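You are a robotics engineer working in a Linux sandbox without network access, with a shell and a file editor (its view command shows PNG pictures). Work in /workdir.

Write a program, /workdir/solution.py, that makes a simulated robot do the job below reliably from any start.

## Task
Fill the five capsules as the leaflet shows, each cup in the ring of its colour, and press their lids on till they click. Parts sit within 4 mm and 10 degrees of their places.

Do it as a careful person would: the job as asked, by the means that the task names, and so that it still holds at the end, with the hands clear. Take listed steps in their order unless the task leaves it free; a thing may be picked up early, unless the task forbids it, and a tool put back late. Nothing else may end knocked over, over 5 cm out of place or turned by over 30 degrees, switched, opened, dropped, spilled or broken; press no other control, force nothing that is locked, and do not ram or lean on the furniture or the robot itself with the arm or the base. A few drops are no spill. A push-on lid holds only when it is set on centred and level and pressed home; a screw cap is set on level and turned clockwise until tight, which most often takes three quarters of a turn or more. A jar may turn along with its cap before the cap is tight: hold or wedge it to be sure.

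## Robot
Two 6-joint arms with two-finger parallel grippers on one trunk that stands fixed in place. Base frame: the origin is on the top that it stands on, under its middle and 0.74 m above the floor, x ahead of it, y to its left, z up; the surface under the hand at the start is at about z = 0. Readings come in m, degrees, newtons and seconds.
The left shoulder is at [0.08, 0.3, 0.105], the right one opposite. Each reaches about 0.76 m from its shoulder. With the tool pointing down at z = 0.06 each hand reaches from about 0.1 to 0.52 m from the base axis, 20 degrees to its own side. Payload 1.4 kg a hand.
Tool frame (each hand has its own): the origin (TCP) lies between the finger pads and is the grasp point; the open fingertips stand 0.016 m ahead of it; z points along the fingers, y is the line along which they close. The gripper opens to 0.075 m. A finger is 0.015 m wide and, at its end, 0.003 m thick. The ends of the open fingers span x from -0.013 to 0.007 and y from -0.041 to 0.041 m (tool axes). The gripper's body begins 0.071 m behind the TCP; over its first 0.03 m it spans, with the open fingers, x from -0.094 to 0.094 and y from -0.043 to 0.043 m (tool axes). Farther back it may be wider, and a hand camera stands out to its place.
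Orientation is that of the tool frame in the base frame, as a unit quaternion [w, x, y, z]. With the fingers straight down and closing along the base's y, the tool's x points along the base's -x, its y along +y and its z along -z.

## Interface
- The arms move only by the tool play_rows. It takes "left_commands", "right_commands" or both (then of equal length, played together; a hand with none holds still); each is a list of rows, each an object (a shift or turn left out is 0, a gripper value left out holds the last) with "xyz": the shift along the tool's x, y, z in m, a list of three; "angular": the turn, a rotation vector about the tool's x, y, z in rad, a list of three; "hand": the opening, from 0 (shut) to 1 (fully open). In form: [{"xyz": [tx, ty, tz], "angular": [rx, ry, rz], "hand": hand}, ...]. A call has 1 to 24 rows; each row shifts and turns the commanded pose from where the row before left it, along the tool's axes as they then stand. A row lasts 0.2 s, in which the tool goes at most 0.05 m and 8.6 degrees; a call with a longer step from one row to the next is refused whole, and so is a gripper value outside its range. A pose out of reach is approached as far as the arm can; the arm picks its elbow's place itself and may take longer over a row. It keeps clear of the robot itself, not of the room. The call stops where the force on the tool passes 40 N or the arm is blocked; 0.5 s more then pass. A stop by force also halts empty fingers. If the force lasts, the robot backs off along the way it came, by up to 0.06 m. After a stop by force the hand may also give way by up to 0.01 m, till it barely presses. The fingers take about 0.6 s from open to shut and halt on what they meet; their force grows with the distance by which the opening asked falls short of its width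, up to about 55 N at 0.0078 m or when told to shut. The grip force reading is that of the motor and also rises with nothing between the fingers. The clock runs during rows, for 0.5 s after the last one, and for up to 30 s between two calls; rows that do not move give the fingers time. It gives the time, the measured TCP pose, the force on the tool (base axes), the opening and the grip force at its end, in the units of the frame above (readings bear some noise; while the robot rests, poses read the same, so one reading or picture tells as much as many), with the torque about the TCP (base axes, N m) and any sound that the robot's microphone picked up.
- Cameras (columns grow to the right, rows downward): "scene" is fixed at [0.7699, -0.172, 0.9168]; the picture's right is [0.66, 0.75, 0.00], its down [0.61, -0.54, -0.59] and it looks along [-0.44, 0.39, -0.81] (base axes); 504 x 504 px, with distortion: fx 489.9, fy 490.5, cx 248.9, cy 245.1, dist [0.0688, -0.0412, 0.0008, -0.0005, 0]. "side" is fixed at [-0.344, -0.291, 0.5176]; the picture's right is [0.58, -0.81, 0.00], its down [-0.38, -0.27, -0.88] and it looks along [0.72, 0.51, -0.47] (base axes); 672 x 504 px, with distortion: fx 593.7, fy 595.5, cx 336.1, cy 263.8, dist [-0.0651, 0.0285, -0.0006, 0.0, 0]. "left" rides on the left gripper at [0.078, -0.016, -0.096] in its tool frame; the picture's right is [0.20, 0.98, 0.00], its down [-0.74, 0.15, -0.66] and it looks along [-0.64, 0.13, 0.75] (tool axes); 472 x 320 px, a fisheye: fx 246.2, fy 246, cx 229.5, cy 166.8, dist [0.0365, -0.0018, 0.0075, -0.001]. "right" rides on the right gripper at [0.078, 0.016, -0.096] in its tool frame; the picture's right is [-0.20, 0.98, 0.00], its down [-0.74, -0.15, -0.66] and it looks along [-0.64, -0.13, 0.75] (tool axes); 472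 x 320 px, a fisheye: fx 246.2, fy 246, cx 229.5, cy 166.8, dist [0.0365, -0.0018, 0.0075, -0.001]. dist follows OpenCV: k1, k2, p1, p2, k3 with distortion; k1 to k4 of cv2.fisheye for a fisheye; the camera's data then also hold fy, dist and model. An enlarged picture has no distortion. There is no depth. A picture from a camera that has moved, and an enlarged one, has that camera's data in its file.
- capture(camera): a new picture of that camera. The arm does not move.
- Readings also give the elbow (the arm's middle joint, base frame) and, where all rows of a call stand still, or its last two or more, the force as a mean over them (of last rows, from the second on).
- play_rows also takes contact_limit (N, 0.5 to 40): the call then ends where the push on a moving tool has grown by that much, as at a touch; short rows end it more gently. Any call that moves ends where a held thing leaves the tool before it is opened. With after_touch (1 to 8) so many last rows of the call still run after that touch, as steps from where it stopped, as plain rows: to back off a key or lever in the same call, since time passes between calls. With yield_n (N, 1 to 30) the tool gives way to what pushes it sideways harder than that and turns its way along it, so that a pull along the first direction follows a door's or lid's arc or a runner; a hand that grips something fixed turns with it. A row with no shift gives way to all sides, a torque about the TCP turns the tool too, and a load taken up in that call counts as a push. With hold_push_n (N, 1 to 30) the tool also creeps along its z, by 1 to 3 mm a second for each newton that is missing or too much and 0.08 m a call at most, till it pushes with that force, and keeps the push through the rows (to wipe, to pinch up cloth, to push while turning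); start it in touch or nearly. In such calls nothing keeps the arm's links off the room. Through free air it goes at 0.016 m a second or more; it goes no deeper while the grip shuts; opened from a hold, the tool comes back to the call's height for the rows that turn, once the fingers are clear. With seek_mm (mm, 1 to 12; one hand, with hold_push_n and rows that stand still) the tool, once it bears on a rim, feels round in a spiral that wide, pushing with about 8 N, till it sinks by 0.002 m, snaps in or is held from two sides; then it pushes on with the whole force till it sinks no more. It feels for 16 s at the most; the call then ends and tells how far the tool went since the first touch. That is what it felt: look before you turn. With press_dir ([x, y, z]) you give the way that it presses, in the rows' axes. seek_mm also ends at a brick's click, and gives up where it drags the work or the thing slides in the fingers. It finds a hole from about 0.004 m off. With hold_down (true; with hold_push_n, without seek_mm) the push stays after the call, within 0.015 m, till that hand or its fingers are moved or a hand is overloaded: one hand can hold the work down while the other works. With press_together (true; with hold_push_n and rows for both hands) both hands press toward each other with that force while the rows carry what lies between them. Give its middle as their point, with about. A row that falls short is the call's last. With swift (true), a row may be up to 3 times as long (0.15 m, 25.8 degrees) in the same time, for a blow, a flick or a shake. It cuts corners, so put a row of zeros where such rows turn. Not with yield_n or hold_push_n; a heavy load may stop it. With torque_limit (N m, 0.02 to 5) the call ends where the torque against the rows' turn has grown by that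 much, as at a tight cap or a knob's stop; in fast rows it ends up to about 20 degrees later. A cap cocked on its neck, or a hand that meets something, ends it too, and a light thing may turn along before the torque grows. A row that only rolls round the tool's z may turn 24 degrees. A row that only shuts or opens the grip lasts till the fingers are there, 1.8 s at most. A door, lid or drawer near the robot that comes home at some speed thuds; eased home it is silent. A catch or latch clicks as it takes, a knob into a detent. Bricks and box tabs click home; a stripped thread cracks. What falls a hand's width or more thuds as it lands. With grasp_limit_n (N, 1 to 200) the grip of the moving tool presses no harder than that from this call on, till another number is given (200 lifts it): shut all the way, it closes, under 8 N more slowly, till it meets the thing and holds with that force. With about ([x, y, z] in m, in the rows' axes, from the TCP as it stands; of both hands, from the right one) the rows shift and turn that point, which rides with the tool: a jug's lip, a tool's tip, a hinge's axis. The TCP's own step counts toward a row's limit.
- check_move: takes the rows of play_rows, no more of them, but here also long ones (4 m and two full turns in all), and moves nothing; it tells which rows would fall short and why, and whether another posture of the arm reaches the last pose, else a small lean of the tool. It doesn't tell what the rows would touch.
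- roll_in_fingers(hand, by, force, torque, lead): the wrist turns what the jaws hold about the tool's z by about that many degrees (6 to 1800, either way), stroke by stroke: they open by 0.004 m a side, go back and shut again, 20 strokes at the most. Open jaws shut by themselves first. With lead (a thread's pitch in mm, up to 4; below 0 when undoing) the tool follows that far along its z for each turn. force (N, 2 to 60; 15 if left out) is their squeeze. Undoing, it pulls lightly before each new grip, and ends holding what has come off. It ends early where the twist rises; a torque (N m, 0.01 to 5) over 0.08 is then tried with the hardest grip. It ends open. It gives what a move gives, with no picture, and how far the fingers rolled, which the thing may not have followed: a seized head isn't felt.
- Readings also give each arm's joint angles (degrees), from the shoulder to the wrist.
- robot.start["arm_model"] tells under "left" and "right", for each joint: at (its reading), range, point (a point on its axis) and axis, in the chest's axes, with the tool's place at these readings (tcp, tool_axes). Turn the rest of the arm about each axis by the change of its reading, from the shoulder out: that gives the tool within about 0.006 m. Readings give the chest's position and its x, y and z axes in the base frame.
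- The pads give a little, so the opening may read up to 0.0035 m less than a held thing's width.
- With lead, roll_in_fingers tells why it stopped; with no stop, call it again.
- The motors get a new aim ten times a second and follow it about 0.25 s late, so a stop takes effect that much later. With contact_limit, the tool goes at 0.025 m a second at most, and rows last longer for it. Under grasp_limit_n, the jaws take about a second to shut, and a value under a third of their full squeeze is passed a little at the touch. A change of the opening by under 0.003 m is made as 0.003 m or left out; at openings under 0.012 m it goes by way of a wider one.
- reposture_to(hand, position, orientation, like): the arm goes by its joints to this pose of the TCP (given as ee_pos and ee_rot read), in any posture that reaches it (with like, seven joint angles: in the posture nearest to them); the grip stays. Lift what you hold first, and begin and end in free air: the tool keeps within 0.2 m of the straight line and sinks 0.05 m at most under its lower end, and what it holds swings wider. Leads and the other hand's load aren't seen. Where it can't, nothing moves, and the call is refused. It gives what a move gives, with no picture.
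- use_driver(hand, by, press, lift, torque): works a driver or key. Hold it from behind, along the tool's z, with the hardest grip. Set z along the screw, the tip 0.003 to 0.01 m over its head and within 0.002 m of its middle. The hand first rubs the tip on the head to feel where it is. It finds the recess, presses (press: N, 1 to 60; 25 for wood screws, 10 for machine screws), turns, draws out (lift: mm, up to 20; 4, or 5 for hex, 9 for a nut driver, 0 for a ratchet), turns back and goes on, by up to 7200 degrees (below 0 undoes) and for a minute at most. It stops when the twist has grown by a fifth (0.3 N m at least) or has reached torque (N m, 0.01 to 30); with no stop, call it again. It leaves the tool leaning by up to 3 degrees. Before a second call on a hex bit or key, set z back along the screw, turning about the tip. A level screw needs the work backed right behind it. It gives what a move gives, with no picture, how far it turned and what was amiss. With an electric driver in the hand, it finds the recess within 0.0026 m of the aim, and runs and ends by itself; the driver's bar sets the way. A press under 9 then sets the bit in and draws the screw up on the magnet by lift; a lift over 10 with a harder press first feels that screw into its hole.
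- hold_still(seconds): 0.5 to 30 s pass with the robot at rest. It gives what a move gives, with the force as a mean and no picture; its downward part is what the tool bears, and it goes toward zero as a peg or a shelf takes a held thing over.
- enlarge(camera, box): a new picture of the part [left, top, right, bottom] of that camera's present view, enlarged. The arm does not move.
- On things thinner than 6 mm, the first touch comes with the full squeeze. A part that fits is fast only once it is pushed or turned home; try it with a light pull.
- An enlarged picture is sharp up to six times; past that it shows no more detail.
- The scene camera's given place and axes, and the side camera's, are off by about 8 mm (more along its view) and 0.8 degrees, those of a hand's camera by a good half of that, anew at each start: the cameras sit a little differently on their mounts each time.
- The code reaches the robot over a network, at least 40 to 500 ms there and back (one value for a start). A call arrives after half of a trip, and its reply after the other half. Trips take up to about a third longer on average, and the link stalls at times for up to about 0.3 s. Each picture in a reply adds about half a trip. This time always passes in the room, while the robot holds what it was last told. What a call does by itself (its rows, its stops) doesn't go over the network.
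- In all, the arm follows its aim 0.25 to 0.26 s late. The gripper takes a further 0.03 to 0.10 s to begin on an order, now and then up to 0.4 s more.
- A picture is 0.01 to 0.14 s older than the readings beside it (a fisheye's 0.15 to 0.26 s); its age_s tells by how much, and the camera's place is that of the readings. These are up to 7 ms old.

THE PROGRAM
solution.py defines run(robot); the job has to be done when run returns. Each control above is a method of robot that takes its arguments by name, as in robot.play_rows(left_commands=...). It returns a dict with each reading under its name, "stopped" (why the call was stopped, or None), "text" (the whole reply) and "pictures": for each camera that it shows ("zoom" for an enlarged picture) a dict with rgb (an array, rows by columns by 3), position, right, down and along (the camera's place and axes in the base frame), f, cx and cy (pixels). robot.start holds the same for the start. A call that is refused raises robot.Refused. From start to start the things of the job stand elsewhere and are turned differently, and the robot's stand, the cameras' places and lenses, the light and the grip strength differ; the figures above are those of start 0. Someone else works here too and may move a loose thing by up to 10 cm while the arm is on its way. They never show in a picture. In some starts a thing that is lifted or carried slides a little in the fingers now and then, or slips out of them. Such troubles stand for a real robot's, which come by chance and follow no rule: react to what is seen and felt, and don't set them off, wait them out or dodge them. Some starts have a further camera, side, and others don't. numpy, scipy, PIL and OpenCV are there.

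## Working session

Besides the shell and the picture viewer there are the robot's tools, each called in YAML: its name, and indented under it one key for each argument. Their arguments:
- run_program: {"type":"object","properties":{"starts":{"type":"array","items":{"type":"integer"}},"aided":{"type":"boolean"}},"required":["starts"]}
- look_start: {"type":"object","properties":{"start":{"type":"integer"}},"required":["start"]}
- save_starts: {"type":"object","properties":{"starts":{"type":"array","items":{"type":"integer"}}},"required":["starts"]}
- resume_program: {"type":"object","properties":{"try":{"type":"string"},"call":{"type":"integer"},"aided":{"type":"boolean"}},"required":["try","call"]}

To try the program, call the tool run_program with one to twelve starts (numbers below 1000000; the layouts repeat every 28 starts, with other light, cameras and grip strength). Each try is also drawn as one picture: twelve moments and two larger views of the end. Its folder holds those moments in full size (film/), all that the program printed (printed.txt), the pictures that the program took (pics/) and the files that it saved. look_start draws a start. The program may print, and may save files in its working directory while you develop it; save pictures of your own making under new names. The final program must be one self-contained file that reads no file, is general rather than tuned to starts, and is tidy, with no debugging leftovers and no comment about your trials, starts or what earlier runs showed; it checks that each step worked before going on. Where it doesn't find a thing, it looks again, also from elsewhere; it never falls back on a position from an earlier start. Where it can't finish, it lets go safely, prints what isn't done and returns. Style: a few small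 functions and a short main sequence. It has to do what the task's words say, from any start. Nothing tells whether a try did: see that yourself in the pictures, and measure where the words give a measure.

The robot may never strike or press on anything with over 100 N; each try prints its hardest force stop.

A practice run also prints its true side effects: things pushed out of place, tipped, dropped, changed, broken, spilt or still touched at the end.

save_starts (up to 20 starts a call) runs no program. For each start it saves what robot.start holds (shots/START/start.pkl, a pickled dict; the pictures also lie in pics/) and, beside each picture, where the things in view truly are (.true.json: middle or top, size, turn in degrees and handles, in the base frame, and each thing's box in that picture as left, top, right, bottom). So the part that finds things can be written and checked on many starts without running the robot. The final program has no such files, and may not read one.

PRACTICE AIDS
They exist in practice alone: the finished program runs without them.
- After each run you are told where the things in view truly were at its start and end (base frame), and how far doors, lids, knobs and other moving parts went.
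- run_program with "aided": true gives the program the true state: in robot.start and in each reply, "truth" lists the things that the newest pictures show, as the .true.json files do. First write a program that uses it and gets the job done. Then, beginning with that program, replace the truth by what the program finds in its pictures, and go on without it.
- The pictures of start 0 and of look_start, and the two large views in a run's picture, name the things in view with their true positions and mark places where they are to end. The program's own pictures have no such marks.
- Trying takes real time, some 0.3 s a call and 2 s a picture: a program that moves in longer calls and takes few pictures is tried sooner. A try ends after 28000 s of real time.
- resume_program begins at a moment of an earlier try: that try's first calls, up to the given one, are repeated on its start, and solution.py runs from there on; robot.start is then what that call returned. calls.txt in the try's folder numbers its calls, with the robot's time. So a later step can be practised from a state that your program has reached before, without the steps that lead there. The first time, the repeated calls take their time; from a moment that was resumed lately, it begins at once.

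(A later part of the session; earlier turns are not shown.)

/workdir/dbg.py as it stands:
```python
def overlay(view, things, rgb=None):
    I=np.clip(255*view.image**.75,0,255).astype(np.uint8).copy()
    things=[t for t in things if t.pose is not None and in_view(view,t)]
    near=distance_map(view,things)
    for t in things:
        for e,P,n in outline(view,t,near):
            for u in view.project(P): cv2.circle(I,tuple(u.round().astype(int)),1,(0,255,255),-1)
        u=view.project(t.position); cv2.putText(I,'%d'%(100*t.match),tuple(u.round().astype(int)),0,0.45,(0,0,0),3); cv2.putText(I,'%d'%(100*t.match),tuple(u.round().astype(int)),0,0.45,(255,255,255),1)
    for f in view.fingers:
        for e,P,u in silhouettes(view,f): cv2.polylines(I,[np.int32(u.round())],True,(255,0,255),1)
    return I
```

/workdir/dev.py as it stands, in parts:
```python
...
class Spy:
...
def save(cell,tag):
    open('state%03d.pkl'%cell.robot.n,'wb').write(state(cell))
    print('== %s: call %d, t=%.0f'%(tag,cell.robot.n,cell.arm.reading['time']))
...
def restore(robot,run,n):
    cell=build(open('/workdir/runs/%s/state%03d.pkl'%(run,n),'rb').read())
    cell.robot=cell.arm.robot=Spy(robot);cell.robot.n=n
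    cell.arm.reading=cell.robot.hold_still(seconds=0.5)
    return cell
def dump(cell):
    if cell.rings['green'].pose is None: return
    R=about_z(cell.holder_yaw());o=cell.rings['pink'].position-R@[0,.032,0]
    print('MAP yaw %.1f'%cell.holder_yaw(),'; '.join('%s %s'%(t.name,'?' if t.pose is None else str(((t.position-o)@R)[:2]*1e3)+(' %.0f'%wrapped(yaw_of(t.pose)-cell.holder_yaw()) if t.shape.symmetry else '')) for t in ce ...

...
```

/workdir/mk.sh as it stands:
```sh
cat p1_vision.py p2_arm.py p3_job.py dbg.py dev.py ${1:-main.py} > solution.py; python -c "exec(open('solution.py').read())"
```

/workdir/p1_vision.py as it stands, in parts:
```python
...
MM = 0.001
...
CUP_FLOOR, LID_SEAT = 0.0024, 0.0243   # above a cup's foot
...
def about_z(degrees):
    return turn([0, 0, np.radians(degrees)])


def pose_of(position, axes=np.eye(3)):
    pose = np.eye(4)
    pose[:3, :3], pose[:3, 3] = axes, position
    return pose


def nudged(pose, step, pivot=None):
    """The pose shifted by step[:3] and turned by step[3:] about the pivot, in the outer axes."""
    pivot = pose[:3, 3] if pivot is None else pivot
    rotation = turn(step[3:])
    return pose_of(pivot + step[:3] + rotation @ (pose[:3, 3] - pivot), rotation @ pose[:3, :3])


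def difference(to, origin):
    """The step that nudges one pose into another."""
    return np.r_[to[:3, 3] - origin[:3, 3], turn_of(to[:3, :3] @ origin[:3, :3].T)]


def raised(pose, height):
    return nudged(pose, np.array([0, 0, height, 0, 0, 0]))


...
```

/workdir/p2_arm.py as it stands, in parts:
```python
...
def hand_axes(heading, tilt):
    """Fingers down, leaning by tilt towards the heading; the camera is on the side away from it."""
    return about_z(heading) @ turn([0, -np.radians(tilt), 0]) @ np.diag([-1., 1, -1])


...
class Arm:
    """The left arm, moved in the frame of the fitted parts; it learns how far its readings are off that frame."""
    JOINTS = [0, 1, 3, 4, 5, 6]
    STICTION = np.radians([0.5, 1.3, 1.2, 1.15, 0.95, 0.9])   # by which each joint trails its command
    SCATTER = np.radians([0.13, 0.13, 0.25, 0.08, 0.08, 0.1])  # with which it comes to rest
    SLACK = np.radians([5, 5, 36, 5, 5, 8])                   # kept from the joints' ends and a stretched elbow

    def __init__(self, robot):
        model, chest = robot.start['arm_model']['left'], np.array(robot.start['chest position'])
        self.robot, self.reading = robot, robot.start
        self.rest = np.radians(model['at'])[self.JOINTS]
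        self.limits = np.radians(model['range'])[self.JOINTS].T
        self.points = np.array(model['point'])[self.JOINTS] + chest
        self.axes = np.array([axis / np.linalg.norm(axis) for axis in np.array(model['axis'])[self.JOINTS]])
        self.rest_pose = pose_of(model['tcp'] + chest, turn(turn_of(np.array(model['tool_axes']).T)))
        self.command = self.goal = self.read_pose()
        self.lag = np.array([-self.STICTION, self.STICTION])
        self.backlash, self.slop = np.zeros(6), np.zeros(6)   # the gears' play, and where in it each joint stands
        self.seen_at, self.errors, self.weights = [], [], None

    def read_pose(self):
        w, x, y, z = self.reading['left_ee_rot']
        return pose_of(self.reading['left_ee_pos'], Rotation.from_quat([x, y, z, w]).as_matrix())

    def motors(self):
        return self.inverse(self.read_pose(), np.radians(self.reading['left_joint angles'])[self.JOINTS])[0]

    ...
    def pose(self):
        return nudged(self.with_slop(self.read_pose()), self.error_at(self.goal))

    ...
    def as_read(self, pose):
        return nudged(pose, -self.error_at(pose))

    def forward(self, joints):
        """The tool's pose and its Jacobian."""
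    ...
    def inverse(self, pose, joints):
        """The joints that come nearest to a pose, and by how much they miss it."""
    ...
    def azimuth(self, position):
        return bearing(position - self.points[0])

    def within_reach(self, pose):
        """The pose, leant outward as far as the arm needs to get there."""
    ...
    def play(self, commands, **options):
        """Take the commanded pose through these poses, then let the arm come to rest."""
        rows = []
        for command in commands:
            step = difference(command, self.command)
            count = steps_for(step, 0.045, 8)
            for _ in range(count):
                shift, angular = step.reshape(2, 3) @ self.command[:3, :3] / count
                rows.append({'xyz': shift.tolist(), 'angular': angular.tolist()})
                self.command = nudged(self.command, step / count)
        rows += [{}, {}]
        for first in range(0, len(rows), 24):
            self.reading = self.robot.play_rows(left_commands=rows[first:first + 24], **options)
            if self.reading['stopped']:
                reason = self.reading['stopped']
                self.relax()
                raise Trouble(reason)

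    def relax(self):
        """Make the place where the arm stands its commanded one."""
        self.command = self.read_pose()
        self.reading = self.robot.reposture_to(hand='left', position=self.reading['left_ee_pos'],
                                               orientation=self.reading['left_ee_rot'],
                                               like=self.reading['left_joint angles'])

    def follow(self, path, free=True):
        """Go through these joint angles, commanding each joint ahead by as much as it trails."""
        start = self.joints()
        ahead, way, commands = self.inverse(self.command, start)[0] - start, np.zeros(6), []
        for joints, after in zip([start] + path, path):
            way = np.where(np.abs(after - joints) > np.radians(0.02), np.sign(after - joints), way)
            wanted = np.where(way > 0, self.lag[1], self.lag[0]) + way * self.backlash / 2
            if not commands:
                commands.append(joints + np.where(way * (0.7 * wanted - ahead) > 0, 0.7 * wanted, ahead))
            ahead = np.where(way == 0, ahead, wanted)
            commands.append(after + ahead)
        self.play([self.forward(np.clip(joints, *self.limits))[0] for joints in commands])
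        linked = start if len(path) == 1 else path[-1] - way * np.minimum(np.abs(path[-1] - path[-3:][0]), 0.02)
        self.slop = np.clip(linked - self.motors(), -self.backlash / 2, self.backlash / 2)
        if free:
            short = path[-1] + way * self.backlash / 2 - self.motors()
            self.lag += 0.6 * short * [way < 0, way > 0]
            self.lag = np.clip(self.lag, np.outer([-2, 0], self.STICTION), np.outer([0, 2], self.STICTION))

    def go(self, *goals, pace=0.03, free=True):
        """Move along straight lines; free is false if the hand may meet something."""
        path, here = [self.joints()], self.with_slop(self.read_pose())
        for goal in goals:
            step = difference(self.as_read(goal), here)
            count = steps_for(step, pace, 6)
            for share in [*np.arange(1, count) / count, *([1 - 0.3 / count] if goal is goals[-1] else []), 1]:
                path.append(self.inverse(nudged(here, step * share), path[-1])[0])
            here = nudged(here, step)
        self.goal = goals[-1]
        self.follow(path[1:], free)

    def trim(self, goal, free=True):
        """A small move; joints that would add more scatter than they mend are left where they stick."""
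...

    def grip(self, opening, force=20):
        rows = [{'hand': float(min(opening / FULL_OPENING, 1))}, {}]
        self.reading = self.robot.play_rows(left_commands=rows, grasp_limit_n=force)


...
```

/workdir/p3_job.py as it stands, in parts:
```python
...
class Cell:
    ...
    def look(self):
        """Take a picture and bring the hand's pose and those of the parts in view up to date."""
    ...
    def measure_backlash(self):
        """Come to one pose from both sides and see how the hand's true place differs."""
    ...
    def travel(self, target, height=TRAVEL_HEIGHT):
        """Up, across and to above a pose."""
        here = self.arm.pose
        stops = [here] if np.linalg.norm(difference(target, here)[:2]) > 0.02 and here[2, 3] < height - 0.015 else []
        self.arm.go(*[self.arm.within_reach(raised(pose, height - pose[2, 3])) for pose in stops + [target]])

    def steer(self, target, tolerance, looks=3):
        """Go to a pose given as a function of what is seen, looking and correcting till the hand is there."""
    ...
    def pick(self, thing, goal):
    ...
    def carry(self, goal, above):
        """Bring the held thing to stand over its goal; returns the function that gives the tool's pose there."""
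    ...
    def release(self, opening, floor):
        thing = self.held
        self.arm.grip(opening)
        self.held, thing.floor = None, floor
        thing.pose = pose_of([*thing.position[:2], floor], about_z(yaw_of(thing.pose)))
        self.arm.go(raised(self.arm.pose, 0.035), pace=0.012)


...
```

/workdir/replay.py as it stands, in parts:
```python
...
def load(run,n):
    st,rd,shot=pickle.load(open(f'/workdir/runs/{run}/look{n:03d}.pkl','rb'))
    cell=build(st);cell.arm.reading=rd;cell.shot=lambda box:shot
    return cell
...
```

View /workdir/start0/pics/000_scene.png

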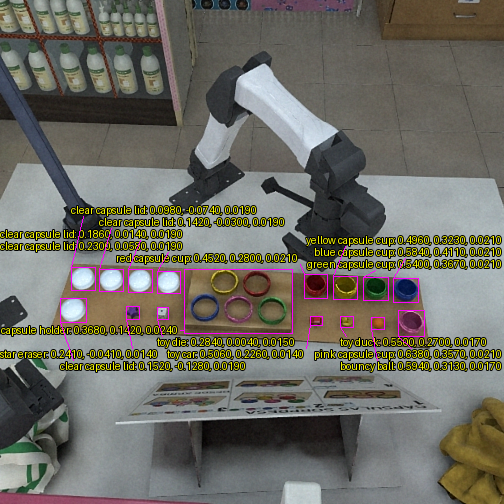

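```bash
cd /workdir && python - <<'EOF'
s=open('p2_arm.py').read()
s=s.replace("""    STICTION = np.radians([0.5, 1.3, 1.2, 1.15, 0.95, 0.9])   # by which each joint trails its command
    SCATTER = np.radians([0.13, 0.13, 0.25, 0.08, 0.08, 0.1])  # with which it comes to rest
""","""    STICTION = np.radians([0.42, 1.3, 1.1, 1.1, 0.95, 0.85])    # by which each joint trails its command
    SCATTER = np.radians([0.15, 0.15, 0.22, 0.15, 0.13, 0.13])  # with which it comes to rest
""")
s=s.replace("""        self.lag = np.array([-self.STICTION, self.STICTION])
""","""        self.lag, self.sag = self.STICTION.copy(), np.zeros(6)
""")
a=s.index("    def follow(self");b=s.index("    def go(self")
s=s[:a]+'''    def follow(self, path, free=True):
        """Go through these joint angles, commanding each joint ahead by as much as it trails, then slacken."""
        start, way, commands = self.joints(), np.zeros(6), []
        for joints, after in zip([start] + path, path):
            way = np.where(np.abs(after - joints) > np.radians(0.02), np.sign(after - joints), way)
            commands += [] if commands else [joints + 0.7 * way * self.lag]
            commands.append(after + way * (self.lag + self.backlash / 2))
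        commands += [commands[-1], commands[-1], path[-1]]
        self.play([self.forward(np.clip(joints + self.sag, *self.limits))[0] for joints in commands])
        linked = start if len(path) == 1 else path[-1] - way * np.minimum(np.abs(path[-1] - path[-3:][0]), 0.02)
        self.slop = np.clip(linked - self.motors(), -self.backlash / 2, self.backlash / 2)
        if free:
            short = np.clip(path[-1] + way * self.backlash / 2 - self.motors(), -0.015, 0.015) * np.abs(way)
            self.sag += 0.5 * short
            self.lag = np.clip(self.lag + 0.12 * short * way, self.STICTION / 2, self.STICTION * 2)

'''+s[b:]
s=s.replace("        rows += [{}, {}]\n","")
open('p2_arm.py','w').write(s)
EOF
cat > main.py <<'EOF'
def run(robot):
    arm=Arm(robot);rng=np.random.default_rng(1);out=[];log=[]
    f0=Arm.follow
    def follow(s,path,free=True):
        a=s.motors();J0=np.array(s.reading['left_joint angles'])[s.JOINTS];lag,sag=s.lag.copy(),s.sag.copy();f0(s,path,free)
        log.append((a,np.array(path),s.motors(),J0,np.array(s.reading['left_joint angles'])[s.JOINTS],lag,sag))
    Arm.follow=follow
    arm.go(pose_of([.38,.3,.14],hand_axes(0,10)))
    spots=[(.39,.12,18),(.35,.07,18),(.23,.06,12),(.55,.33,28),(.15,-.05,15),(.43,.17,20)]
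    for i in range(36):
        x,y,t=spots[i%6];p=np.array([x,y,.125])+rng.uniform(-.01,.01,3);g=pose_of(p,hand_axes(arm.azimuth(p)+rng.uniform(-20,20),t));g=arm.within_reach(g)
        e=[];arm.go(g);e.append(difference(g,arm.pose))
        g=raised(g,-.025);arm.go(g,pace=.01);e.append(difference(g,arm.pose))
        for k in range(3): arm.trim(g);e.append(difference(g,arm.pose))
        g=raised(g,-.012);arm.go(g,pace=.005);e.append(difference(g,arm.pose))
        R=about_z(arm.azimuth(p));out.append([np.r_[d[:3]@R,d[3:]@R]*U for d in e])
        arm.go(raised(g,.035))
    out=np.array(out);np.set_printoptions(precision=2)
    print(np.sqrt((out[6:]**2).mean(0)));print(np.abs(out[6:]).max(0));print(np.degrees(arm.lag),np.degrees(arm.sag))
    pickle.dump((out,log),open('log.pkl','wb'))
EOF
sh mk.sh
```

```text
(no output)
```

run_program:
  starts: [4]

```text
start 4: the program ran to its end; ended at 517 s after 239 calls; force stops 0; side effects: none; picture: runs/017_start4/film.png
truly, at the start (base frame, m): capsule holder middle [0.368, 0.141, 0.024], turned -135.0 degrees; green capsule cup middle [0.54, 0.367, 0.021], turned -135.0 degrees; toy duck middle [0.549, 0.269, 0.017], turned -135.0 degrees; pink capsule cup middle [0.637, 0.357, 0.021], turned -135.0 degrees; toy die middle [0.284, 0.004, 0.015], turned -135.0 degrees; blue capsule cup middle [0.583, 0.411, 0.021], turned -135.0 degrees; toy car middle [0.506, 0.226, 0.014], turned -135.0 degrees; red capsule cup middle [0.452, 0.279, 0.021], turned -135.0 degrees; star eraser middle [0.241, -0.041, 0.014], turned -135.0 degrees; yellow capsule cup middle [0.496, 0.323, 0.021], turned -135.0 degrees; bouncy ball middle [0.593, 0.313, 0.017], turned -135.0 degrees; clear capsule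 lid middle [0.152, -0.128, 0.019], turned -135.0 degrees; clear capsule lid middle [0.23, 0.057, 0.019], turned -135.0 degrees; clear capsule lid middle [0.186, 0.013, 0.019], turned -135.0 degrees; clear capsule lid middle [0.142, -0.03, 0.019], turned -135.0 degrees; clear capsule lid middle [0.098, -0.074, 0.019], turned -135.0 degrees
truly, at the end (base frame, m): capsule holder middle [0.368, 0.141, 0.024], turned -135.0 degrees; green capsule cup middle [0.54, 0.367, 0.021], turned -135.0 degrees; toy duck middle [0.549, 0.269, 0.017], turned -135.0 degrees; pink capsule cup middle [0.637, 0.357, 0.021], turned -135.0 degrees; toy die middle [0.284, 0.004, 0.015], turned -135.0 degrees; blue capsule cup middle [0.583, 0.411, 0.021], turned -135.0 degrees; toy car middle [0.506, 0.226, 0.014], turned -135.0 degrees; red capsule cup middle [0.452, 0.279, 0.021], turned -135.0 degrees; star eraser middle [0.241, -0.041, 0.014], turned -135.0 degrees; yellow capsule cup middle [0.496, 0.323, 0.021], turned -135.0 degrees; bouncy ball middle [0.593, 0.313, 0.017], turned -135.0 degrees; clear capsule lid middle [0.152, -0.128, 0.019], turned -135.0 degrees; clear capsule lid middle [0.23, 0.057, 0.019], turned -135.0 degrees; clear capsule lid middle [0.186, 0.013, 0.019], turned -135.0 degrees; clear capsule lid middle [0.142, -0.03, 0.019], turned -135.0 degrees; clear capsule lid middle [0.098, -0.074, 0.019], turned -135.0 degrees
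[[1.35 1.76 1.93 0.15 0.29 0.17]
 [0.95 0.94 2.69 0.11 0.35 0.18]
 [0.61 0.58 1.75 0.32 0.31 0.56]
 [0.53 0.4  1.59 0.4  0.3  0.51]
 [0.4  0.51 1.32 0.36 0.3  0.59]
 [0.78 0.58 1.66 0.15 0.23 0.2 ]]
[[3.   4.8  5.59 0.32 0.62 0.36]
 [1.94 2.15 9.01 0.29 0.96 0.34]
 [1.99 1.43 4.31 0.73 0.71 1.63]
 [1.79 0.92 3.84 0.83 0.7  1.03]
 [1.19 1.24 3.99 0.76 0.7  1.05]
 [2.13 1.05 5.49 0.44 0.54 0.55]]
[0.48 1.54 1.02 0.97 1.26 0.74] [ 0.05  0.53 -1.    0.3   0.01 -0.16]
```

```bash
cd /workdir && cat > t9.py <<'EOF'
import pickle,numpy as np,sys,cv2
from fr import arm
np.set_printoptions(precision=2,suppress=True,linewidth=200)
out,log=pickle.load(open('runs/%s/log.pkl'%sys.argv[1],'rb'))
rows=[]
for a,path,m,J0,J1,lag,sag in log:
    P=np.vstack([a,path]);way=np.zeros(6)
    for p,q in zip(P,P[1:]): way=np.where(np.abs(q-p)>np.radians(.02),np.sign(q-p),way)
    cmd=path[-1]+way*lag+sag;pos=arm.forward(m)[0][:3,3]
    rows.append((way,np.degrees(cmd-m),np.degrees(path[-1]-a),J1-J0,np.hypot(*(pos-arm.points[0])[:2]),len(path),np.degrees(m)))
I=np.full((1200,1500,3),255,np.uint8)
def pl(r,c,x,y,xr,yr,col):
    cv2.rectangle(I,(c*500+10,r*200+5),(c*500+490,r*200+195),(200,200,200))
    for g in np.arange(np.ceil(yr[0]),yr[1],1): 
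        vv=int(r*200+195-(g-yr[0])/(yr[1]-yr[0])*190);cv2.line(I,(c*500+10,vv),(c*500+490,vv),(225,225,225) if g else (150,150,150))
    for a,b,k in zip(x,y,col): cv2.circle(I,(int(c*500+10+(a-xr[0])/(xr[1]-xr[0])*480),int(r*200+195-(b-yr[0])/(yr[1]-yr[0])*190)),2,k,-1)
for j in range(6):
    R=[(k,r) for k,r in enumerate(rows) if r[0][j]!=0]
    col=[(0,0,255) if abs(r[3][j])<.15 else (255,0,0) if abs(r[3][j])<1 else (0,160,0) if abs(r[3][j])<8 else (0,0,0) for k,r in R];y=[r[1][j] for k,r in R]
    pl(j,0,[r[4] for k,r in R],y,(.22,.52),(-3,3),col);pl(j,1,[k for k,r in R],y,(0,len(rows)),(-3,3),col)
    pl(j,2,[np.clip(r[2][j],-2,2) for k,r in R],[np.clip(r[3][j],-2,2) for k,r in R],(-2,2),(-2,2),col)
cv2.imwrite('v/a.png',I)
EOF
python t9.py 017_start4
```

```text
(no output)
```

View /workdir/v/a.png

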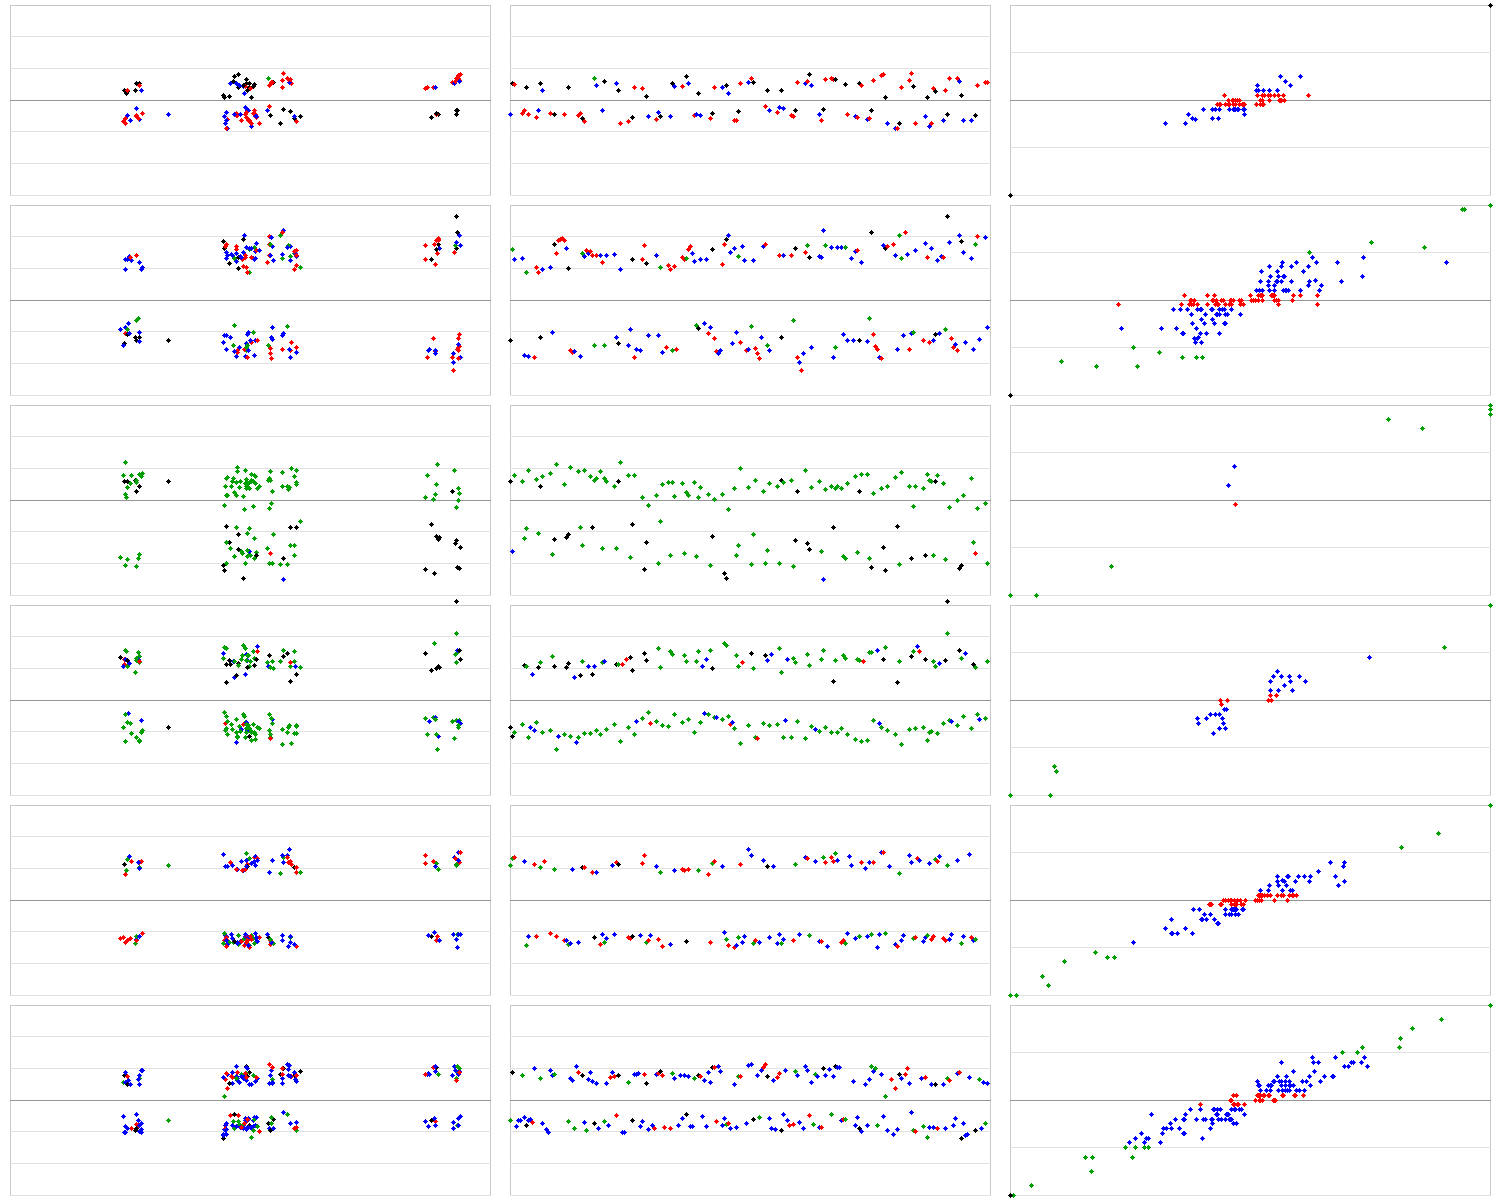

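```bash
cd /workdir && cat > main.py <<'EOF'
def run(robot):
    arm=Arm(robot);rng=np.random.default_rng(1);np.set_printoptions(precision=2)
    arm.go(pose_of([.38,.3,.14],hand_axes(0,10)))
    g=pose_of([.39,.12,.11],hand_axes(-25,18));arm.go(g)
    lag=np.radians([.42,1.35,1.1,1.0,1.1,.8]);sag=np.radians([0,.1,-.5,.2,0,0]);log={}
    for dz,n,hold in[(12,1,0),(12,1,1),(12,1,3),(12,2,0),(12,2,3),(12,4,0),(12,4,3),(12,10,3),(3,1,0),(3,1,1),(3,1,3)]:
        E={1:[],-1:[]}
        for i in range(24):
            s=1 if i%2 else -1;q0=arm.motors();h=raised(g,s*dz*MM/2+rng.uniform(-.001,.001)*(dz>5))
            q1=arm.inverse(h,q0)[0]
            if dz<5:
                q1=q0.copy();q1[1]-=s*np.radians(.5)
            way=np.sign(q1-q0)*[0,1,dz>5,dz>5,0,0];q1=np.where(way==0,q0,q1)
            cs=[q0+.7*way*lag]+[q0+(q1-q0)*(k+1)/n+way*lag for k in range(n)];cs+=[cs[-1]]*hold+[q1,q1]
            arm.play([arm.forward(c+sag)[0] for c in cs])
            E[s].append(np.r_[(arm.read_pose()[2,3]-arm.forward(q1)[0][2,3])*1e3,np.degrees(arm.motors()-q1)[1:4]])
        print(dz,n,hold,'down',np.mean(E[-1][1:],0),np.std(E[-1][1:],0),'up',np.mean(E[1][1:],0),np.std(E[1][1:],0));log[dz,n,hold]=E
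        arm.go(g)
    pickle.dump(log,open('log.pkl','wb'))
EOF
sh mk.sh
```

```text
(no output)
```

run_program:
  starts: [4]

```text
start 4: the program ran to its end; ended at 560 s after 277 calls; force stops 0; side effects: none; picture: runs/018_start4/film.png
truly, at the start (base frame, m): capsule holder middle [0.368, 0.141, 0.024], turned -135.0 degrees; green capsule cup middle [0.54, 0.367, 0.021], turned -135.0 degrees; toy duck middle [0.549, 0.269, 0.017], turned -135.0 degrees; pink capsule cup middle [0.637, 0.357, 0.021], turned -135.0 degrees; toy die middle [0.284, 0.004, 0.015], turned -135.0 degrees; blue capsule cup middle [0.583, 0.411, 0.021], turned -135.0 degrees; toy car middle [0.506, 0.226, 0.014], turned -135.0 degrees; red capsule cup middle [0.452, 0.279, 0.021], turned -135.0 degrees; star eraser middle [0.241, -0.041, 0.014], turned -135.0 degrees; yellow capsule cup middle [0.496, 0.323, 0.021], turned -135.0 degrees; bouncy ball middle [0.593, 0.313, 0.017], turned -135.0 degrees; clear capsule lid middle [0.152, -0.128, 0.019], turned -135.0 degrees; clear capsule lid middle [0.23, 0.057, 0.019], turned -135.0 degrees; clear capsule lid middle [0.186, 0.013, 0.019], turned -135.0 degrees; clear capsule lid middle [0.142, -0.03, 0.019], turned -135.0 degrees; clear capsule lid middle [0.098, -0.074, 0.019], turned -135.0 degrees
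truly, at the end (base frame, m): capsule holder middle [0.368, 0.141, 0.024], turned -135.0 degrees; green capsule cup middle [0.54, 0.367, 0.021], turned -135.0 degrees; toy duck middle [0.549, 0.269, 0.017], turned -135.0 degrees; pink capsule cup middle [0.637, 0.357, 0.021], turned -135.0 degrees; toy die middle [0.284, 0.004, 0.015], turned -135.0 degrees; blue capsule cup middle [0.583, 0.411, 0.021], turned -135.0 degrees; toy car middle [0.506, 0.226, 0.014], turned -135.0 degrees; red capsule cup middle [0.452, 0.279, 0.021], turned -135.0 degrees; star eraser middle [0.241, -0.041, 0.014], turned -135.0 degrees; yellow capsule cup middle [0.496, 0.323, 0.021], turned -135.0 degrees; bouncy ball middle [0.593, 0.313, 0.017], turned -135.0 degrees; clear capsule lid middle [0.152, -0.128, 0.019], turned -135.0 degrees; clear capsule lid middle [0.23, 0.057, 0.019], turned -135.0 degrees; clear capsule lid middle [0.186, 0.013, 0.019], turned -135.0 degrees; clear capsule lid middle [0.142, -0.03, 0.019], turned -135.0 degrees; clear capsule lid middle [0.098, -0.074, 0.019], turned -135.0 degrees
12 1 0 down [ 3.07  0.04 -0.77  0.93] [1.16 0.06 0.26 0.24] up [-0.57  0.08  0.09 -0.66] [1.14 0.07 0.28 0.17]
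12 1 1 down [ 1.54  0.24 -0.72  0.98] [2.19 0.09 0.43 0.21] up [ 2.37  0.29 -0.84  0.08] [1.52 0.09 0.33 0.19]
12 1 3 down [ 3.06  0.1  -0.83  0.74] [0.72 0.08 0.19 0.16] up [ 5.25  0.16 -1.35  0.77] [1.44 0.06 0.33 0.26]
12 2 0 down [ 5.18  0.15 -1.4   1.56] [1.14 0.05 0.23 0.09] up [ 3.81  0.22 -1.09  0.44] [1.34 0.09 0.31 0.2 ]
12 2 3 down [ 4.83  0.09 -1.21  1.09] [1.2  0.05 0.27 0.17] up [ 6.35  0.15 -1.6   1.16] [0.71 0.05 0.16 0.13]
12 4 0 down [ 5.55  0.42 -1.87  1.95] [1.35 0.05 0.28 0.16] up [ 4.99  0.5  -1.78  1.32] [1.01 0.04 0.2  0.14]
12 4 3 down [ 5.74  0.26 -1.64  1.47] [1.16 0.06 0.23 0.2 ] up [ 7.31  0.34 -2.08  1.52] [1.47 0.06 0.35 0.23]
12 10 3 down [ 8.84  0.3  -2.37  1.82] [1.88 0.14 0.56 0.35] up [ 9.04  0.36 -2.48  1.84] [2.32 0.12 0.37 0.29]
3 1 0 down [-2.08  1.35 -1.52  1.29] [9.4  1.47 4.58 0.92] up [-1.2   0.82 -0.82  1.33] [14.25  0.89  4.36  1.06]
3 1 1 down [ 0.74 -0.38  0.74  1.06] [2.08 0.21 0.72 1.26] up [ 0.76 -0.33  0.57  1.02] [1.74 0.72 0.73 1.31]
3 1 3 down [ 1.67 -0.44  0.19 -0.  ] [0.8  0.14 0.14 0.09] up [ 1.32 -0.26  0.03  0.08] [1.1  0.23 0.1  0.1 ]
```

```bash
cd /workdir && cat > main.py <<'EOF'
def run(robot):
    arm=Arm(robot);rng=np.random.default_rng(1);np.set_printoptions(precision=2)
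    arm.go(pose_of([.38,.3,.14],hand_axes(0,10)))
    g=pose_of([.39,.12,.125],hand_axes(-25,18));arm.go(g);q=arm.inverse(g,arm.rest)[0];F=lambda q:arm.forward(q)[0]
    def centre(tag):
        L=[]
        for i in range(8):
            s=(-1)**i*np.array([1,-1,1,-1,1,1]);c=q+np.radians(2.2)*s;arm.play([F(q),F(q+(c-q)*.6),F(c),F(c),F(c)]);L.append(c-arm.motors())
        m=np.mean(L,0);print(tag,np.degrees(m),(arm.forward(q)[1]@m)*U,'t',arm.reading['time']);arm.play([g])
    def sync(p):
        x,y,z,w=Rotation.from_matrix(p[:3,:3]).as_quat();arm.reading=r=robot.reposture_to(hand='left',position=p[:3,3].tolist(),orientation=[w,x,y,z]);arm.command=p;return r
    centre('start');centre('again')
    for i in range(40): arm.play([g])
    centre('40 zero calls')
    for i in range(8): robot.hold_still(seconds=30)
    centre('240 s')
    for i in range(20): arm.play([raised(g,.02*(-1)**k) for k in range(10)]+[g])
    centre('200 shifts')
    for i in range(20): arm.play([nudged(g,np.r_[0,0,0,0,.05*(-1)**k,0]) for k in range(10)]+[g])
    centre('200 turns')
    for i in range(20): arm.play([nudged(g,np.r_[.015*np.cos(k*np.pi/2),0,0,0,.05*np.sin(k*np.pi/2),0]) for k in range(12)]+[g])
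    centre('60 loops')
    for i in range(40): arm.play([raised(g,.02*(-1)**i)])
    centre('40 shift calls')
    t=arm.reading['time'];r=sync(g);print(r['text'][:60],r['time']-t,difference(g,arm.read_pose())*U);centre('sync')
    r=sync(raised(g,.02));print(difference(raised(g,.02),arm.read_pose())*U);centre('sync up')
    r=sync(raised(g,-.02));print(difference(raised(g,-.02),arm.read_pose())*U);centre('sync down')
    # stop test over the bare board
    arm.grip(0);h=pose_of([.27,.09,.125],hand_axes(-45,12));h=pose_of([.30,.25,.06],hand_axes(-15,12));arm.go(raised(h,.06),h)
    dn=(np.array([0,0,-.02])@arm.command[:3,:3]).tolist()
    r=robot.play_rows(left_commands=[{'xyz':dn}]*5,contact_limit=8);print(r['text']);arm.reading=r
    for i in range(6):
        r=robot.play_rows(left_commands=[{'xyz':(np.array(dn)/2).tolist()},{},{},{}]);print(r['stopped'],r['left_ee_pos'],r['left_contact_force'],r['left_joint angles'])
        if r['stopped']: print(r['text']);break
    arm.reading=r
    try: r=sync(raised(arm.read_pose(),.01));print(r['text'][:200])
    except Exception as e: print('refused',e)
    arm.go(raised(h,.06),g);centre('after stop')
EOF
sh mk.sh
```

```text
(no output)
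```

run_program:
  starts: [4]

```text
start 4: the program crashed; ended at 648 s after 253 calls; force stops 0; side effects: none; picture: runs/019_start4/film.png
truly, at the start (base frame, m): capsule holder middle [0.368, 0.141, 0.024], turned -135.0 degrees; green capsule cup middle [0.54, 0.367, 0.021], turned -135.0 degrees; toy duck middle [0.549, 0.269, 0.017], turned -135.0 degrees; pink capsule cup middle [0.637, 0.357, 0.021], turned -135.0 degrees; toy die middle [0.284, 0.004, 0.015], turned -135.0 degrees; blue capsule cup middle [0.583, 0.411, 0.021], turned -135.0 degrees; toy car middle [0.506, 0.226, 0.014], turned -135.0 degrees; red capsule cup middle [0.452, 0.279, 0.021], turned -135.0 degrees; star eraser middle [0.241, -0.041, 0.014], turned -135.0 degrees; yellow capsule cup middle [0.496, 0.323, 0.021], turned -135.0 degrees; bouncy ball middle [0.593, 0.313, 0.017], turned -135.0 degrees; clear capsule lid middle [0.152, -0.128, 0.019], turned -135.0 degrees; clear capsule lid middle [0.23, 0.057, 0.019], turned -135.0 degrees; clear capsule lid middle [0.186, 0.013, 0.019], turned -135.0 degrees; clear capsule lid middle [0.142, -0.03, 0.019], turned -135.0 degrees; clear capsule lid middle [0.098, -0.074, 0.019], turned -135.0 degrees
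truly, at the end (base frame, m): capsule holder middle [0.368, 0.141, 0.024], turned -135.0 degrees; green capsule cup middle [0.54, 0.367, 0.021], turned -135.0 degrees; toy duck middle [0.549, 0.269, 0.017], turned -135.0 degrees; pink capsule cup middle [0.637, 0.357, 0.021], turned -135.0 degrees; toy die middle [0.284, 0.004, 0.015], turned -135.0 degrees; blue capsule cup middle [0.583, 0.411, 0.021], turned -135.0 degrees; toy car middle [0.506, 0.226, 0.014], turned -135.0 degrees; red capsule cup middle [0.452, 0.279, 0.021], turned -135.0 degrees; star eraser middle [0.241, -0.041, 0.014], turned -135.0 degrees; yellow capsule cup middle [0.496, 0.323, 0.021], turned -135.0 degrees; bouncy ball middle [0.593, 0.313, 0.017], turned -135.0 degrees; clear capsule lid middle [0.152, -0.128, 0.019], turned -135.0 degrees; clear capsule lid middle [0.23, 0.057, 0.019], turned -135.0 degrees; clear capsule lid middle [0.186, 0.013, 0.019], turned -135.0 degrees; clear capsule lid middle [0.142, -0.03, 0.019], turned -135.0 degrees; clear capsule lid middle [0.098, -0.074, 0.019], turned -135.0 degrees
start [-0.03 -0.18 -0.34  0.21 -0.08 -0.02] [ 0.36 -0.24  2.67 -0.21 -0.23 -0.02] t 18.1
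again [-0.02 -0.13 -0.21  0.01 -0.12 -0.03] [ 0.58 -0.52  1.85 -0.25 -0.24 -0.04] t 31.8
40 zero calls [-0.03 -0.12  0.11 -0.29 -0.13 -0.02] [ 0.58 -0.48  0.37 -0.25 -0.21 -0.02] t 77.6
240 s [-0.01 -0.24  0.24 -0.47 -0.19 -0.05] [ 0.56 -0.84  0.53 -0.37 -0.32 -0.1 ] t 336.1
200 shifts [-0.01 -0.2   0.17 -0.41 -0.18  0.05] [ 0.64 -0.89  0.63 -0.38 -0.3   0.  ] t 405.7
200 turns [ 0.03 -0.27  0.44 -0.7  -0.25  0.27] [ 0.42 -1.5  -0.12 -0.54 -0.31  0.16] t 475.4
60 loops [ 0.04 -0.86  1.97 -1.68 -0.24  0.25] [-1.62 -0.43 -3.49 -0.55 -0.36  0.12] t 553.3
40 shift calls [ 0.01 -0.79  1.95 -1.67 -0.27  0.29] [-1.53 -0.39 -3.81 -0.56 -0.29  0.18] t 599.2
time: 600.8
left_ee_pos: [0.3892, 0.1223, 0.1197]
left_ee_ro 0.7999999999999545 [ 0.8  -2.3   5.3  -0.85 -1.9   0.55]
sync [ 0.01 -0.12 -0.26  0.01  0.01 -0.  ] [ 0.82 -0.53  2.07 -0.17 -0.33 -0.01] t 613.6
[-3.4   0.7   7.2   0.42 -0.17  0.22]
sync up [-0.01 -0.2  -0.15 -0.08 -0.   -0.04] [ 0.81 -0.36  2.06 -0.2  -0.38 -0.03] t 628.1
[ 2.7  -2.1   2.7  -0.35 -1.89  0.4 ]
sync down [ 0.05 -0.17 -0.29  0.09  0.05  0.04] [ 0.55 -0.58  2.47 -0.15 -0.35 -0.  ] t 642.7
Traceback (most recent call last):
  File "solution.py", line 975, in run
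    arm.grip(0);h=pose_of([.27,.09,.125],hand_axes(-45,12));h=pose_of([.30,.25,.06],hand_axes(-15,12));arm.go(raised(h,.06),h)
    ~~~~~~~~^^^
  File "solution.py", line 916, in grip
    _grip(s,o,*a);print(' [%d] grip %.1f -> %.1f mm, %.1f N'%(s.robot.n,o*1e3,s.opening*1e3,s.reading['left_grip_force']))
                        ~~~~~~~~~~~~~~~~~~~~~~~~~~~~~~~~~~~~^~~~~~~~~~~~~~~~~~~~~~~~~~~~~~~~~~~~~~~~~~~~~~~~~~~~~~~~~~~~~
TypeError: %d format: a real number is required, not function
```

```bash
cd /workdir && python - <<'EOF'
s=open('p2_arm.py').read()
a=s.index("    def relax(self");b=s.index("    def follow(self")
s=s[:a]+'''    def anchor(self):
        """Make the place where the arm stands its commanded one; rows alone let the command drift."""
        self.command = self.forward(self.motors() + self.sag)[0]
        self.reading = self.robot.reposture_to(
            hand='left', position=self.command[:3, 3].tolist(), like=self.reading['left_joint angles'],
            orientation=np.roll(Rotation.from_matrix(self.command[:3, :3]).as_quat(), 1).tolist())

'''+s[b:]
s=s.replace("self.relax()","self.anchor()").replace("self.sag += 0.5 * short","self.sag += 0.15 * short").replace("self.lag + 0.12 * short","self.lag + 0.1 * short")
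open('p2_arm.py','w').write(s)
EOF
cat > main.py <<'EOF'
def run(robot):
    robot=Spy(robot);arm=Arm(robot);rng=np.random.default_rng(1);out=[];log=[]
    f0=Arm.follow
    def follow(s,path,free=True):
        a=s.motors();J0=np.array(s.reading['left_joint angles'])[s.JOINTS];lag,sag=s.lag.copy(),s.sag.copy();f0(s,path,free)
        log.append((a,np.array(path),s.motors(),J0,np.array(s.reading['left_joint angles'])[s.JOINTS],lag,sag))
    Arm.follow=follow
    arm.go(pose_of([.38,.3,.14],hand_axes(0,10)))
    spots=[(.39,.12,18),(.35,.07,18),(.23,.06,12),(.55,.33,28),(.15,-.05,15),(.43,.17,20),(.5,.27,20)]
    for i in range(42):
        x,y,t=spots[i%7];p=np.array([x,y,.115])+rng.uniform(-.01,.01,3);g=pose_of(p,hand_axes(arm.azimuth(p)+rng.uniform(-20,20),t));g=arm.within_reach(g)
        e=[];arm.anchor();arm.go(g);e.append(difference(g,arm.pose))
        g=raised(g,-.02);arm.go(g,pace=.01);e.append(difference(g,arm.pose))
        for k in range(3): arm.trim(g);e.append(difference(g,arm.pose))
        g=raised(g,-.012);arm.go(g,pace=.005);e.append(difference(g,arm.pose))
        R=about_z(arm.azimuth(p));out.append([np.r_[d[:3]@R,d[3:]@R]*U for d in e])
        arm.go(raised(g,.035))
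    out=np.array(out);np.set_printoptions(precision=2)
    print(np.sqrt((out[6:]**2).mean(0)));print(np.abs(out[6:]).max(0));print(np.degrees(arm.lag),np.degrees(arm.sag))
    pickle.dump((out,log),open('log.pkl','wb'))
    arm.grip(0);h=pose_of([.30,.25,.06],hand_axes(-15,12));arm.go(raised(h,.06),h);arm.anchor()
    dn=(np.array([0,0,-.02])@arm.command[:3,:3]).tolist()
    r=robot.play_rows(left_commands=[{'xyz':dn}]*5,contact_limit=8);print(r['left_ee_pos'],r['left_contact_force'],r['left_joint angles']);arm.reading=r
    for i in range(7):
        r=robot.play_rows(left_commands=[{'xyz':(np.array(dn)/2).tolist()},{},{},{}]);print(r['stopped'],r['left_ee_pos'],r['left_contact_force'],r['left_joint angles'])
        if r['stopped']: break
    arm.reading=r
    try: arm.anchor();r=arm.reading;print(r['left_ee_pos'],r['left_contact_force'],r['left_joint angles'])
    except Exception as e: print('refused',e)
    arm.go(h);print(difference(h,arm.pose)*U)
EOF
sh mk.sh
```

```text
(no output)
```

run_program:
  starts: [4]

```text
start 4: the program ran to its end; ended at 646 s after 329 calls; force stops 1, the hardest at 42 N; side effects: none; picture: runs/020_start4/film.png
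truly, at the start (base frame, m): capsule holder middle [0.368, 0.141, 0.024], turned -135.0 degrees; green capsule cup middle [0.54, 0.367, 0.021], turned -135.0 degrees; toy duck middle [0.549, 0.269, 0.017], turned -135.0 degrees; pink capsule cup middle [0.637, 0.357, 0.021], turned -135.0 degrees; toy die middle [0.284, 0.004, 0.015], turned -135.0 degrees; blue capsule cup middle [0.583, 0.411, 0.021], turned -135.0 degrees; toy car middle [0.506, 0.226, 0.014], turned -135.0 degrees; red capsule cup middle [0.452, 0.279, 0.021], turned -135.0 degrees; star eraser middle [0.241, -0.041, 0.014], turned -135.0 degrees; yellow capsule cup middle [0.496, 0.323, 0.021], turned -135.0 degrees; bouncy ball middle [0.593, 0.313, 0.017], turned -135.0 degrees; clear capsule lid middle [0.152, -0.128, 0.019], turned -135.0 degrees; clear capsule lid middle [0.23, 0.057, 0.019], turned -135.0 degrees; clear capsule lid middle [0.186, 0.013, 0.019], turned -135.0 degrees; clear capsule lid middle [0.142, -0.03, 0.019], turned -135.0 degrees; clear capsule lid middle [0.098, -0.074, 0.019], turned -135.0 degrees
truly, at the end (base frame, m): capsule holder middle [0.368, 0.141, 0.024], turned -135.0 degrees; green capsule cup middle [0.54, 0.367, 0.021], turned -135.0 degrees; toy duck middle [0.549, 0.269, 0.017], turned -135.0 degrees; pink capsule cup middle [0.637, 0.357, 0.021], turned -135.0 degrees; toy die middle [0.284, 0.004, 0.015], turned -135.0 degrees; blue capsule cup middle [0.583, 0.411, 0.021], turned -135.0 degrees; toy car middle [0.506, 0.226, 0.014], turned -135.0 degrees; red capsule cup middle [0.452, 0.279, 0.021], turned -135.0 degrees; star eraser middle [0.241, -0.041, 0.014], turned -135.0 degrees; yellow capsule cup middle [0.496, 0.323, 0.021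], turned -135.0 degrees; bouncy ball middle [0.572, 0.294, 0.017], turned -132.0 degrees; clear capsule lid middle [0.152, -0.128, 0.019], turned -135.0 degrees; clear capsule lid middle [0.23, 0.057, 0.019], turned -135.0 degrees; clear capsule lid middle [0.186, 0.013, 0.019], turned -135.0 degrees; clear capsule lid middle [0.142, -0.03, 0.019], turned -135.0 degrees; clear capsule lid middle [0.098, -0.074, 0.019], turned -135.0 degrees
[[0.94 0.97 2.03 0.14 0.31 0.16]
 [0.95 0.65 1.67 0.1  0.19 0.18]
 [0.57 0.58 1.29 0.18 0.31 0.44]
 [0.46 0.37 1.21 0.27 0.25 0.62]
 [0.41 0.32 0.83 0.29 0.25 0.63]
 [0.55 0.49 1.33 0.1  0.19 0.15]]
[[2.32 2.83 5.39 0.39 0.67 0.36]
 [1.92 1.39 5.36 0.25 0.47 0.6 ]
 [1.7  1.68 4.46 0.72 0.8  0.88]
 [1.13 0.97 4.06 0.64 0.64 1.43]
 [0.77 0.79 2.49 0.62 0.64 1.44]
 [1.46 1.39 3.14 0.22 0.5  0.34]]
[0.52 1.47 1.13 1.14 1.16 0.74] [ 0.05 -0.11 -0.23  0.05 -0.03  0.03]
 [319] grip 0.0 -> 0.0 mm, 9.9 N
  [322] TEXT ["stopped in row 4 (left hand): the force on the tool changed by as much as was asked; the commanded pose now lies on the row's line, as far along as the tool got"]
[0.3024, 0.2508, 0.0183] [-0.6, -1.3, 3.7] [11.6, -2.0, 0.0, 130.7, 39.1, 89.4, -3.1]
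None [0.3021, 0.2502, 0.0179] [-0.8, 0.6, 9.4] [11.8, -1.9, 0.0, 130.8, 39.0, 89.5, -3.1]
None [0.3021, 0.2501, 0.0174] [0.1, 1.8, 18.1] [11.9, -1.9, 0.0, 130.9, 38.8, 89.5, -3.1]
None [0.3021, 0.25, 0.0166] [-2.3, 0.5, 27.6] [11.8, -2.1, 0.0, 131.3, 38.4, 89.4, -3.1]
None [0.299, 0.2504, 0.0126] [-3.6, 2.5, 34.2] [11.9, -1.6, 0.0, 131.8, 38.1, 89.4, -3.1]
  [327] TEXT ['stops so far: 1, the hardest at 42 N', 'stopped in row 3 (left hand): the force on the tool passed its limit at 42 N (the readings are from after the stop); the commanded pose is now the measured one']
stopped in row 3 (left hand): the force on the tool passed its limit at 42 N (the readings are from after the stop); the commanded pose is now the measured one [0.3023, 0.2509, 0.0182] [0.2, 0.8, 5.2] [11.8, -2.5, 0.0, 131.2, 38.5, 89.7, -3.1]
[0.3027, 0.2513, 0.0187] [-0.8, 1.5, 1.9] [11.8, -2.6, 0.0, 131.2, 38.6, 89.7, -3.2]
[ 0.4   0.9  -2.7   0.    0.5  -0.11]
```

```bash
cd /workdir && python - <<'EOF'
s=open('p2_arm.py').read()
s=s.replace("np.radians([0.42, 1.3, 1.1, 1.1, 0.95, 0.85])   ","np.radians([0.47, 1.35, 1.1, 1.1, 1.05, 0.8])   ")
s=s.replace("    SLACK =","    STIFFNESS = np.array([80, 80, 80, 10, 10, 10])            # N m per rad\n    SLACK =")
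s=s.replace("    def grip(self,",'''    def press(self, pose, point, forces):
        """Stand at a pose and bear straight down on a point, with one of these forces after the other."""
        joints = self.inverse(self.as_read(pose), self.joints())[0]
        torque = self.forward(joints)[1].T @ np.r_[0, 0, -1, np.cross(point - pose[:3, 3], [0, 0, -1])]
        lead = self.sag + np.sign(torque) * self.lag * (0, 1, 1, 0, 0, 0)
        self.goal = pose
        self.play([self.forward(joints + lead + torque * force / self.STIFFNESS)[0] for force in forces])

    def grip(self,''')
open('p2_arm.py','w').write(s)
s=open('p3_job.py').read()
s=s.replace("        here = self.arm.pose\n        stops","        self.arm.anchor()\n        here = self.arm.pose\n        stops")
open('p3_job.py','w').write(s)
s=open('dev.py').read()
s=s.replace("    cell.arm.reading=cell.robot.hold_still(seconds=0.5)\n","    cell.arm.reading=cell.robot.hold_still(seconds=0.5)\n    if cell.arm.lag.ndim>1: cell.arm.lag=Arm.STICTION.copy();cell.arm.sag=np.zeros(6);cell.arm.anchor()\n")
open('dev.py','w').write(s)
EOF
cat > main.py <<'EOF'
def lid_on(cell,colour,lid,mode):
    cup,arm=cell.cups[colour],cell.arm
    goal=lambda: raised(pose_of(cup.position),LID_SEAT)
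    cell.pick(lid,goal())
    tool=cell.carry(goal,0.010)
    save(cell,'above '+colour)
    def show(tag):
        d=difference(arm.pose@cell.hold if cell.held else arm.pose,goal())*U;print('  ',tag,d[:5],'F',arm.reading['left_contact_force'],arm.reading['left_ft_torque'])
    show('hover');arm.go(tool(0.003),pace=0.004,free=False);show('down');cell.look();show('seen')
    if mode=='grip':
        arm.grip(0,35);T=tool(0);P=goal()[:3,3]+(0,0,.008)
    else:
        cell.release(0.056,goal()[2,3]);cell.look();arm.grip(0);az=arm.azimuth(cup.position);ax=hand_axes(az,12)
        P=goal()[:3,3]+(0,0,.026);T=pose_of(P-ax@(0.0008,0,.016),ax);cell.steer(lambda:raised(T,.008),1*MM);arm.go(raised(T,.002),pace=.004,free=False)
    for f in(0,4,8,12,16,20,25,30):
        arm.press(T,P,[max(f-2,0),f,f,f,f]);show('press %d'%f)
        if 'click' in arm.reading['text']: break
    cell.look();arm.press(T,P,[f*.5,0]);arm.anchor();show('let up')
    if mode=='grip': cell.release(0.056,goal()[2,3])
    else: arm.go(raised(arm.pose,.03))
    cell.look()
def run(robot):
    cell=restore(robot,'009_start1',209)
    cell.arm.go(pose_of([.39,.15,.115],hand_axes(-25,15)));cell.look();cell.measure_backlash()
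    lids=sorted(cell.lids,key=lambda l:-np.linalg.norm(l.position-cell.cups['pink'].position))
    for c,l,m in zip(['green','pink','blue','yellow'],lids,['grip','top','grip','top']):
        lid_on(cell,c,l,m);save(cell,c+' lid')
EOF
sh mk.sh
```

```text
(no output)
```

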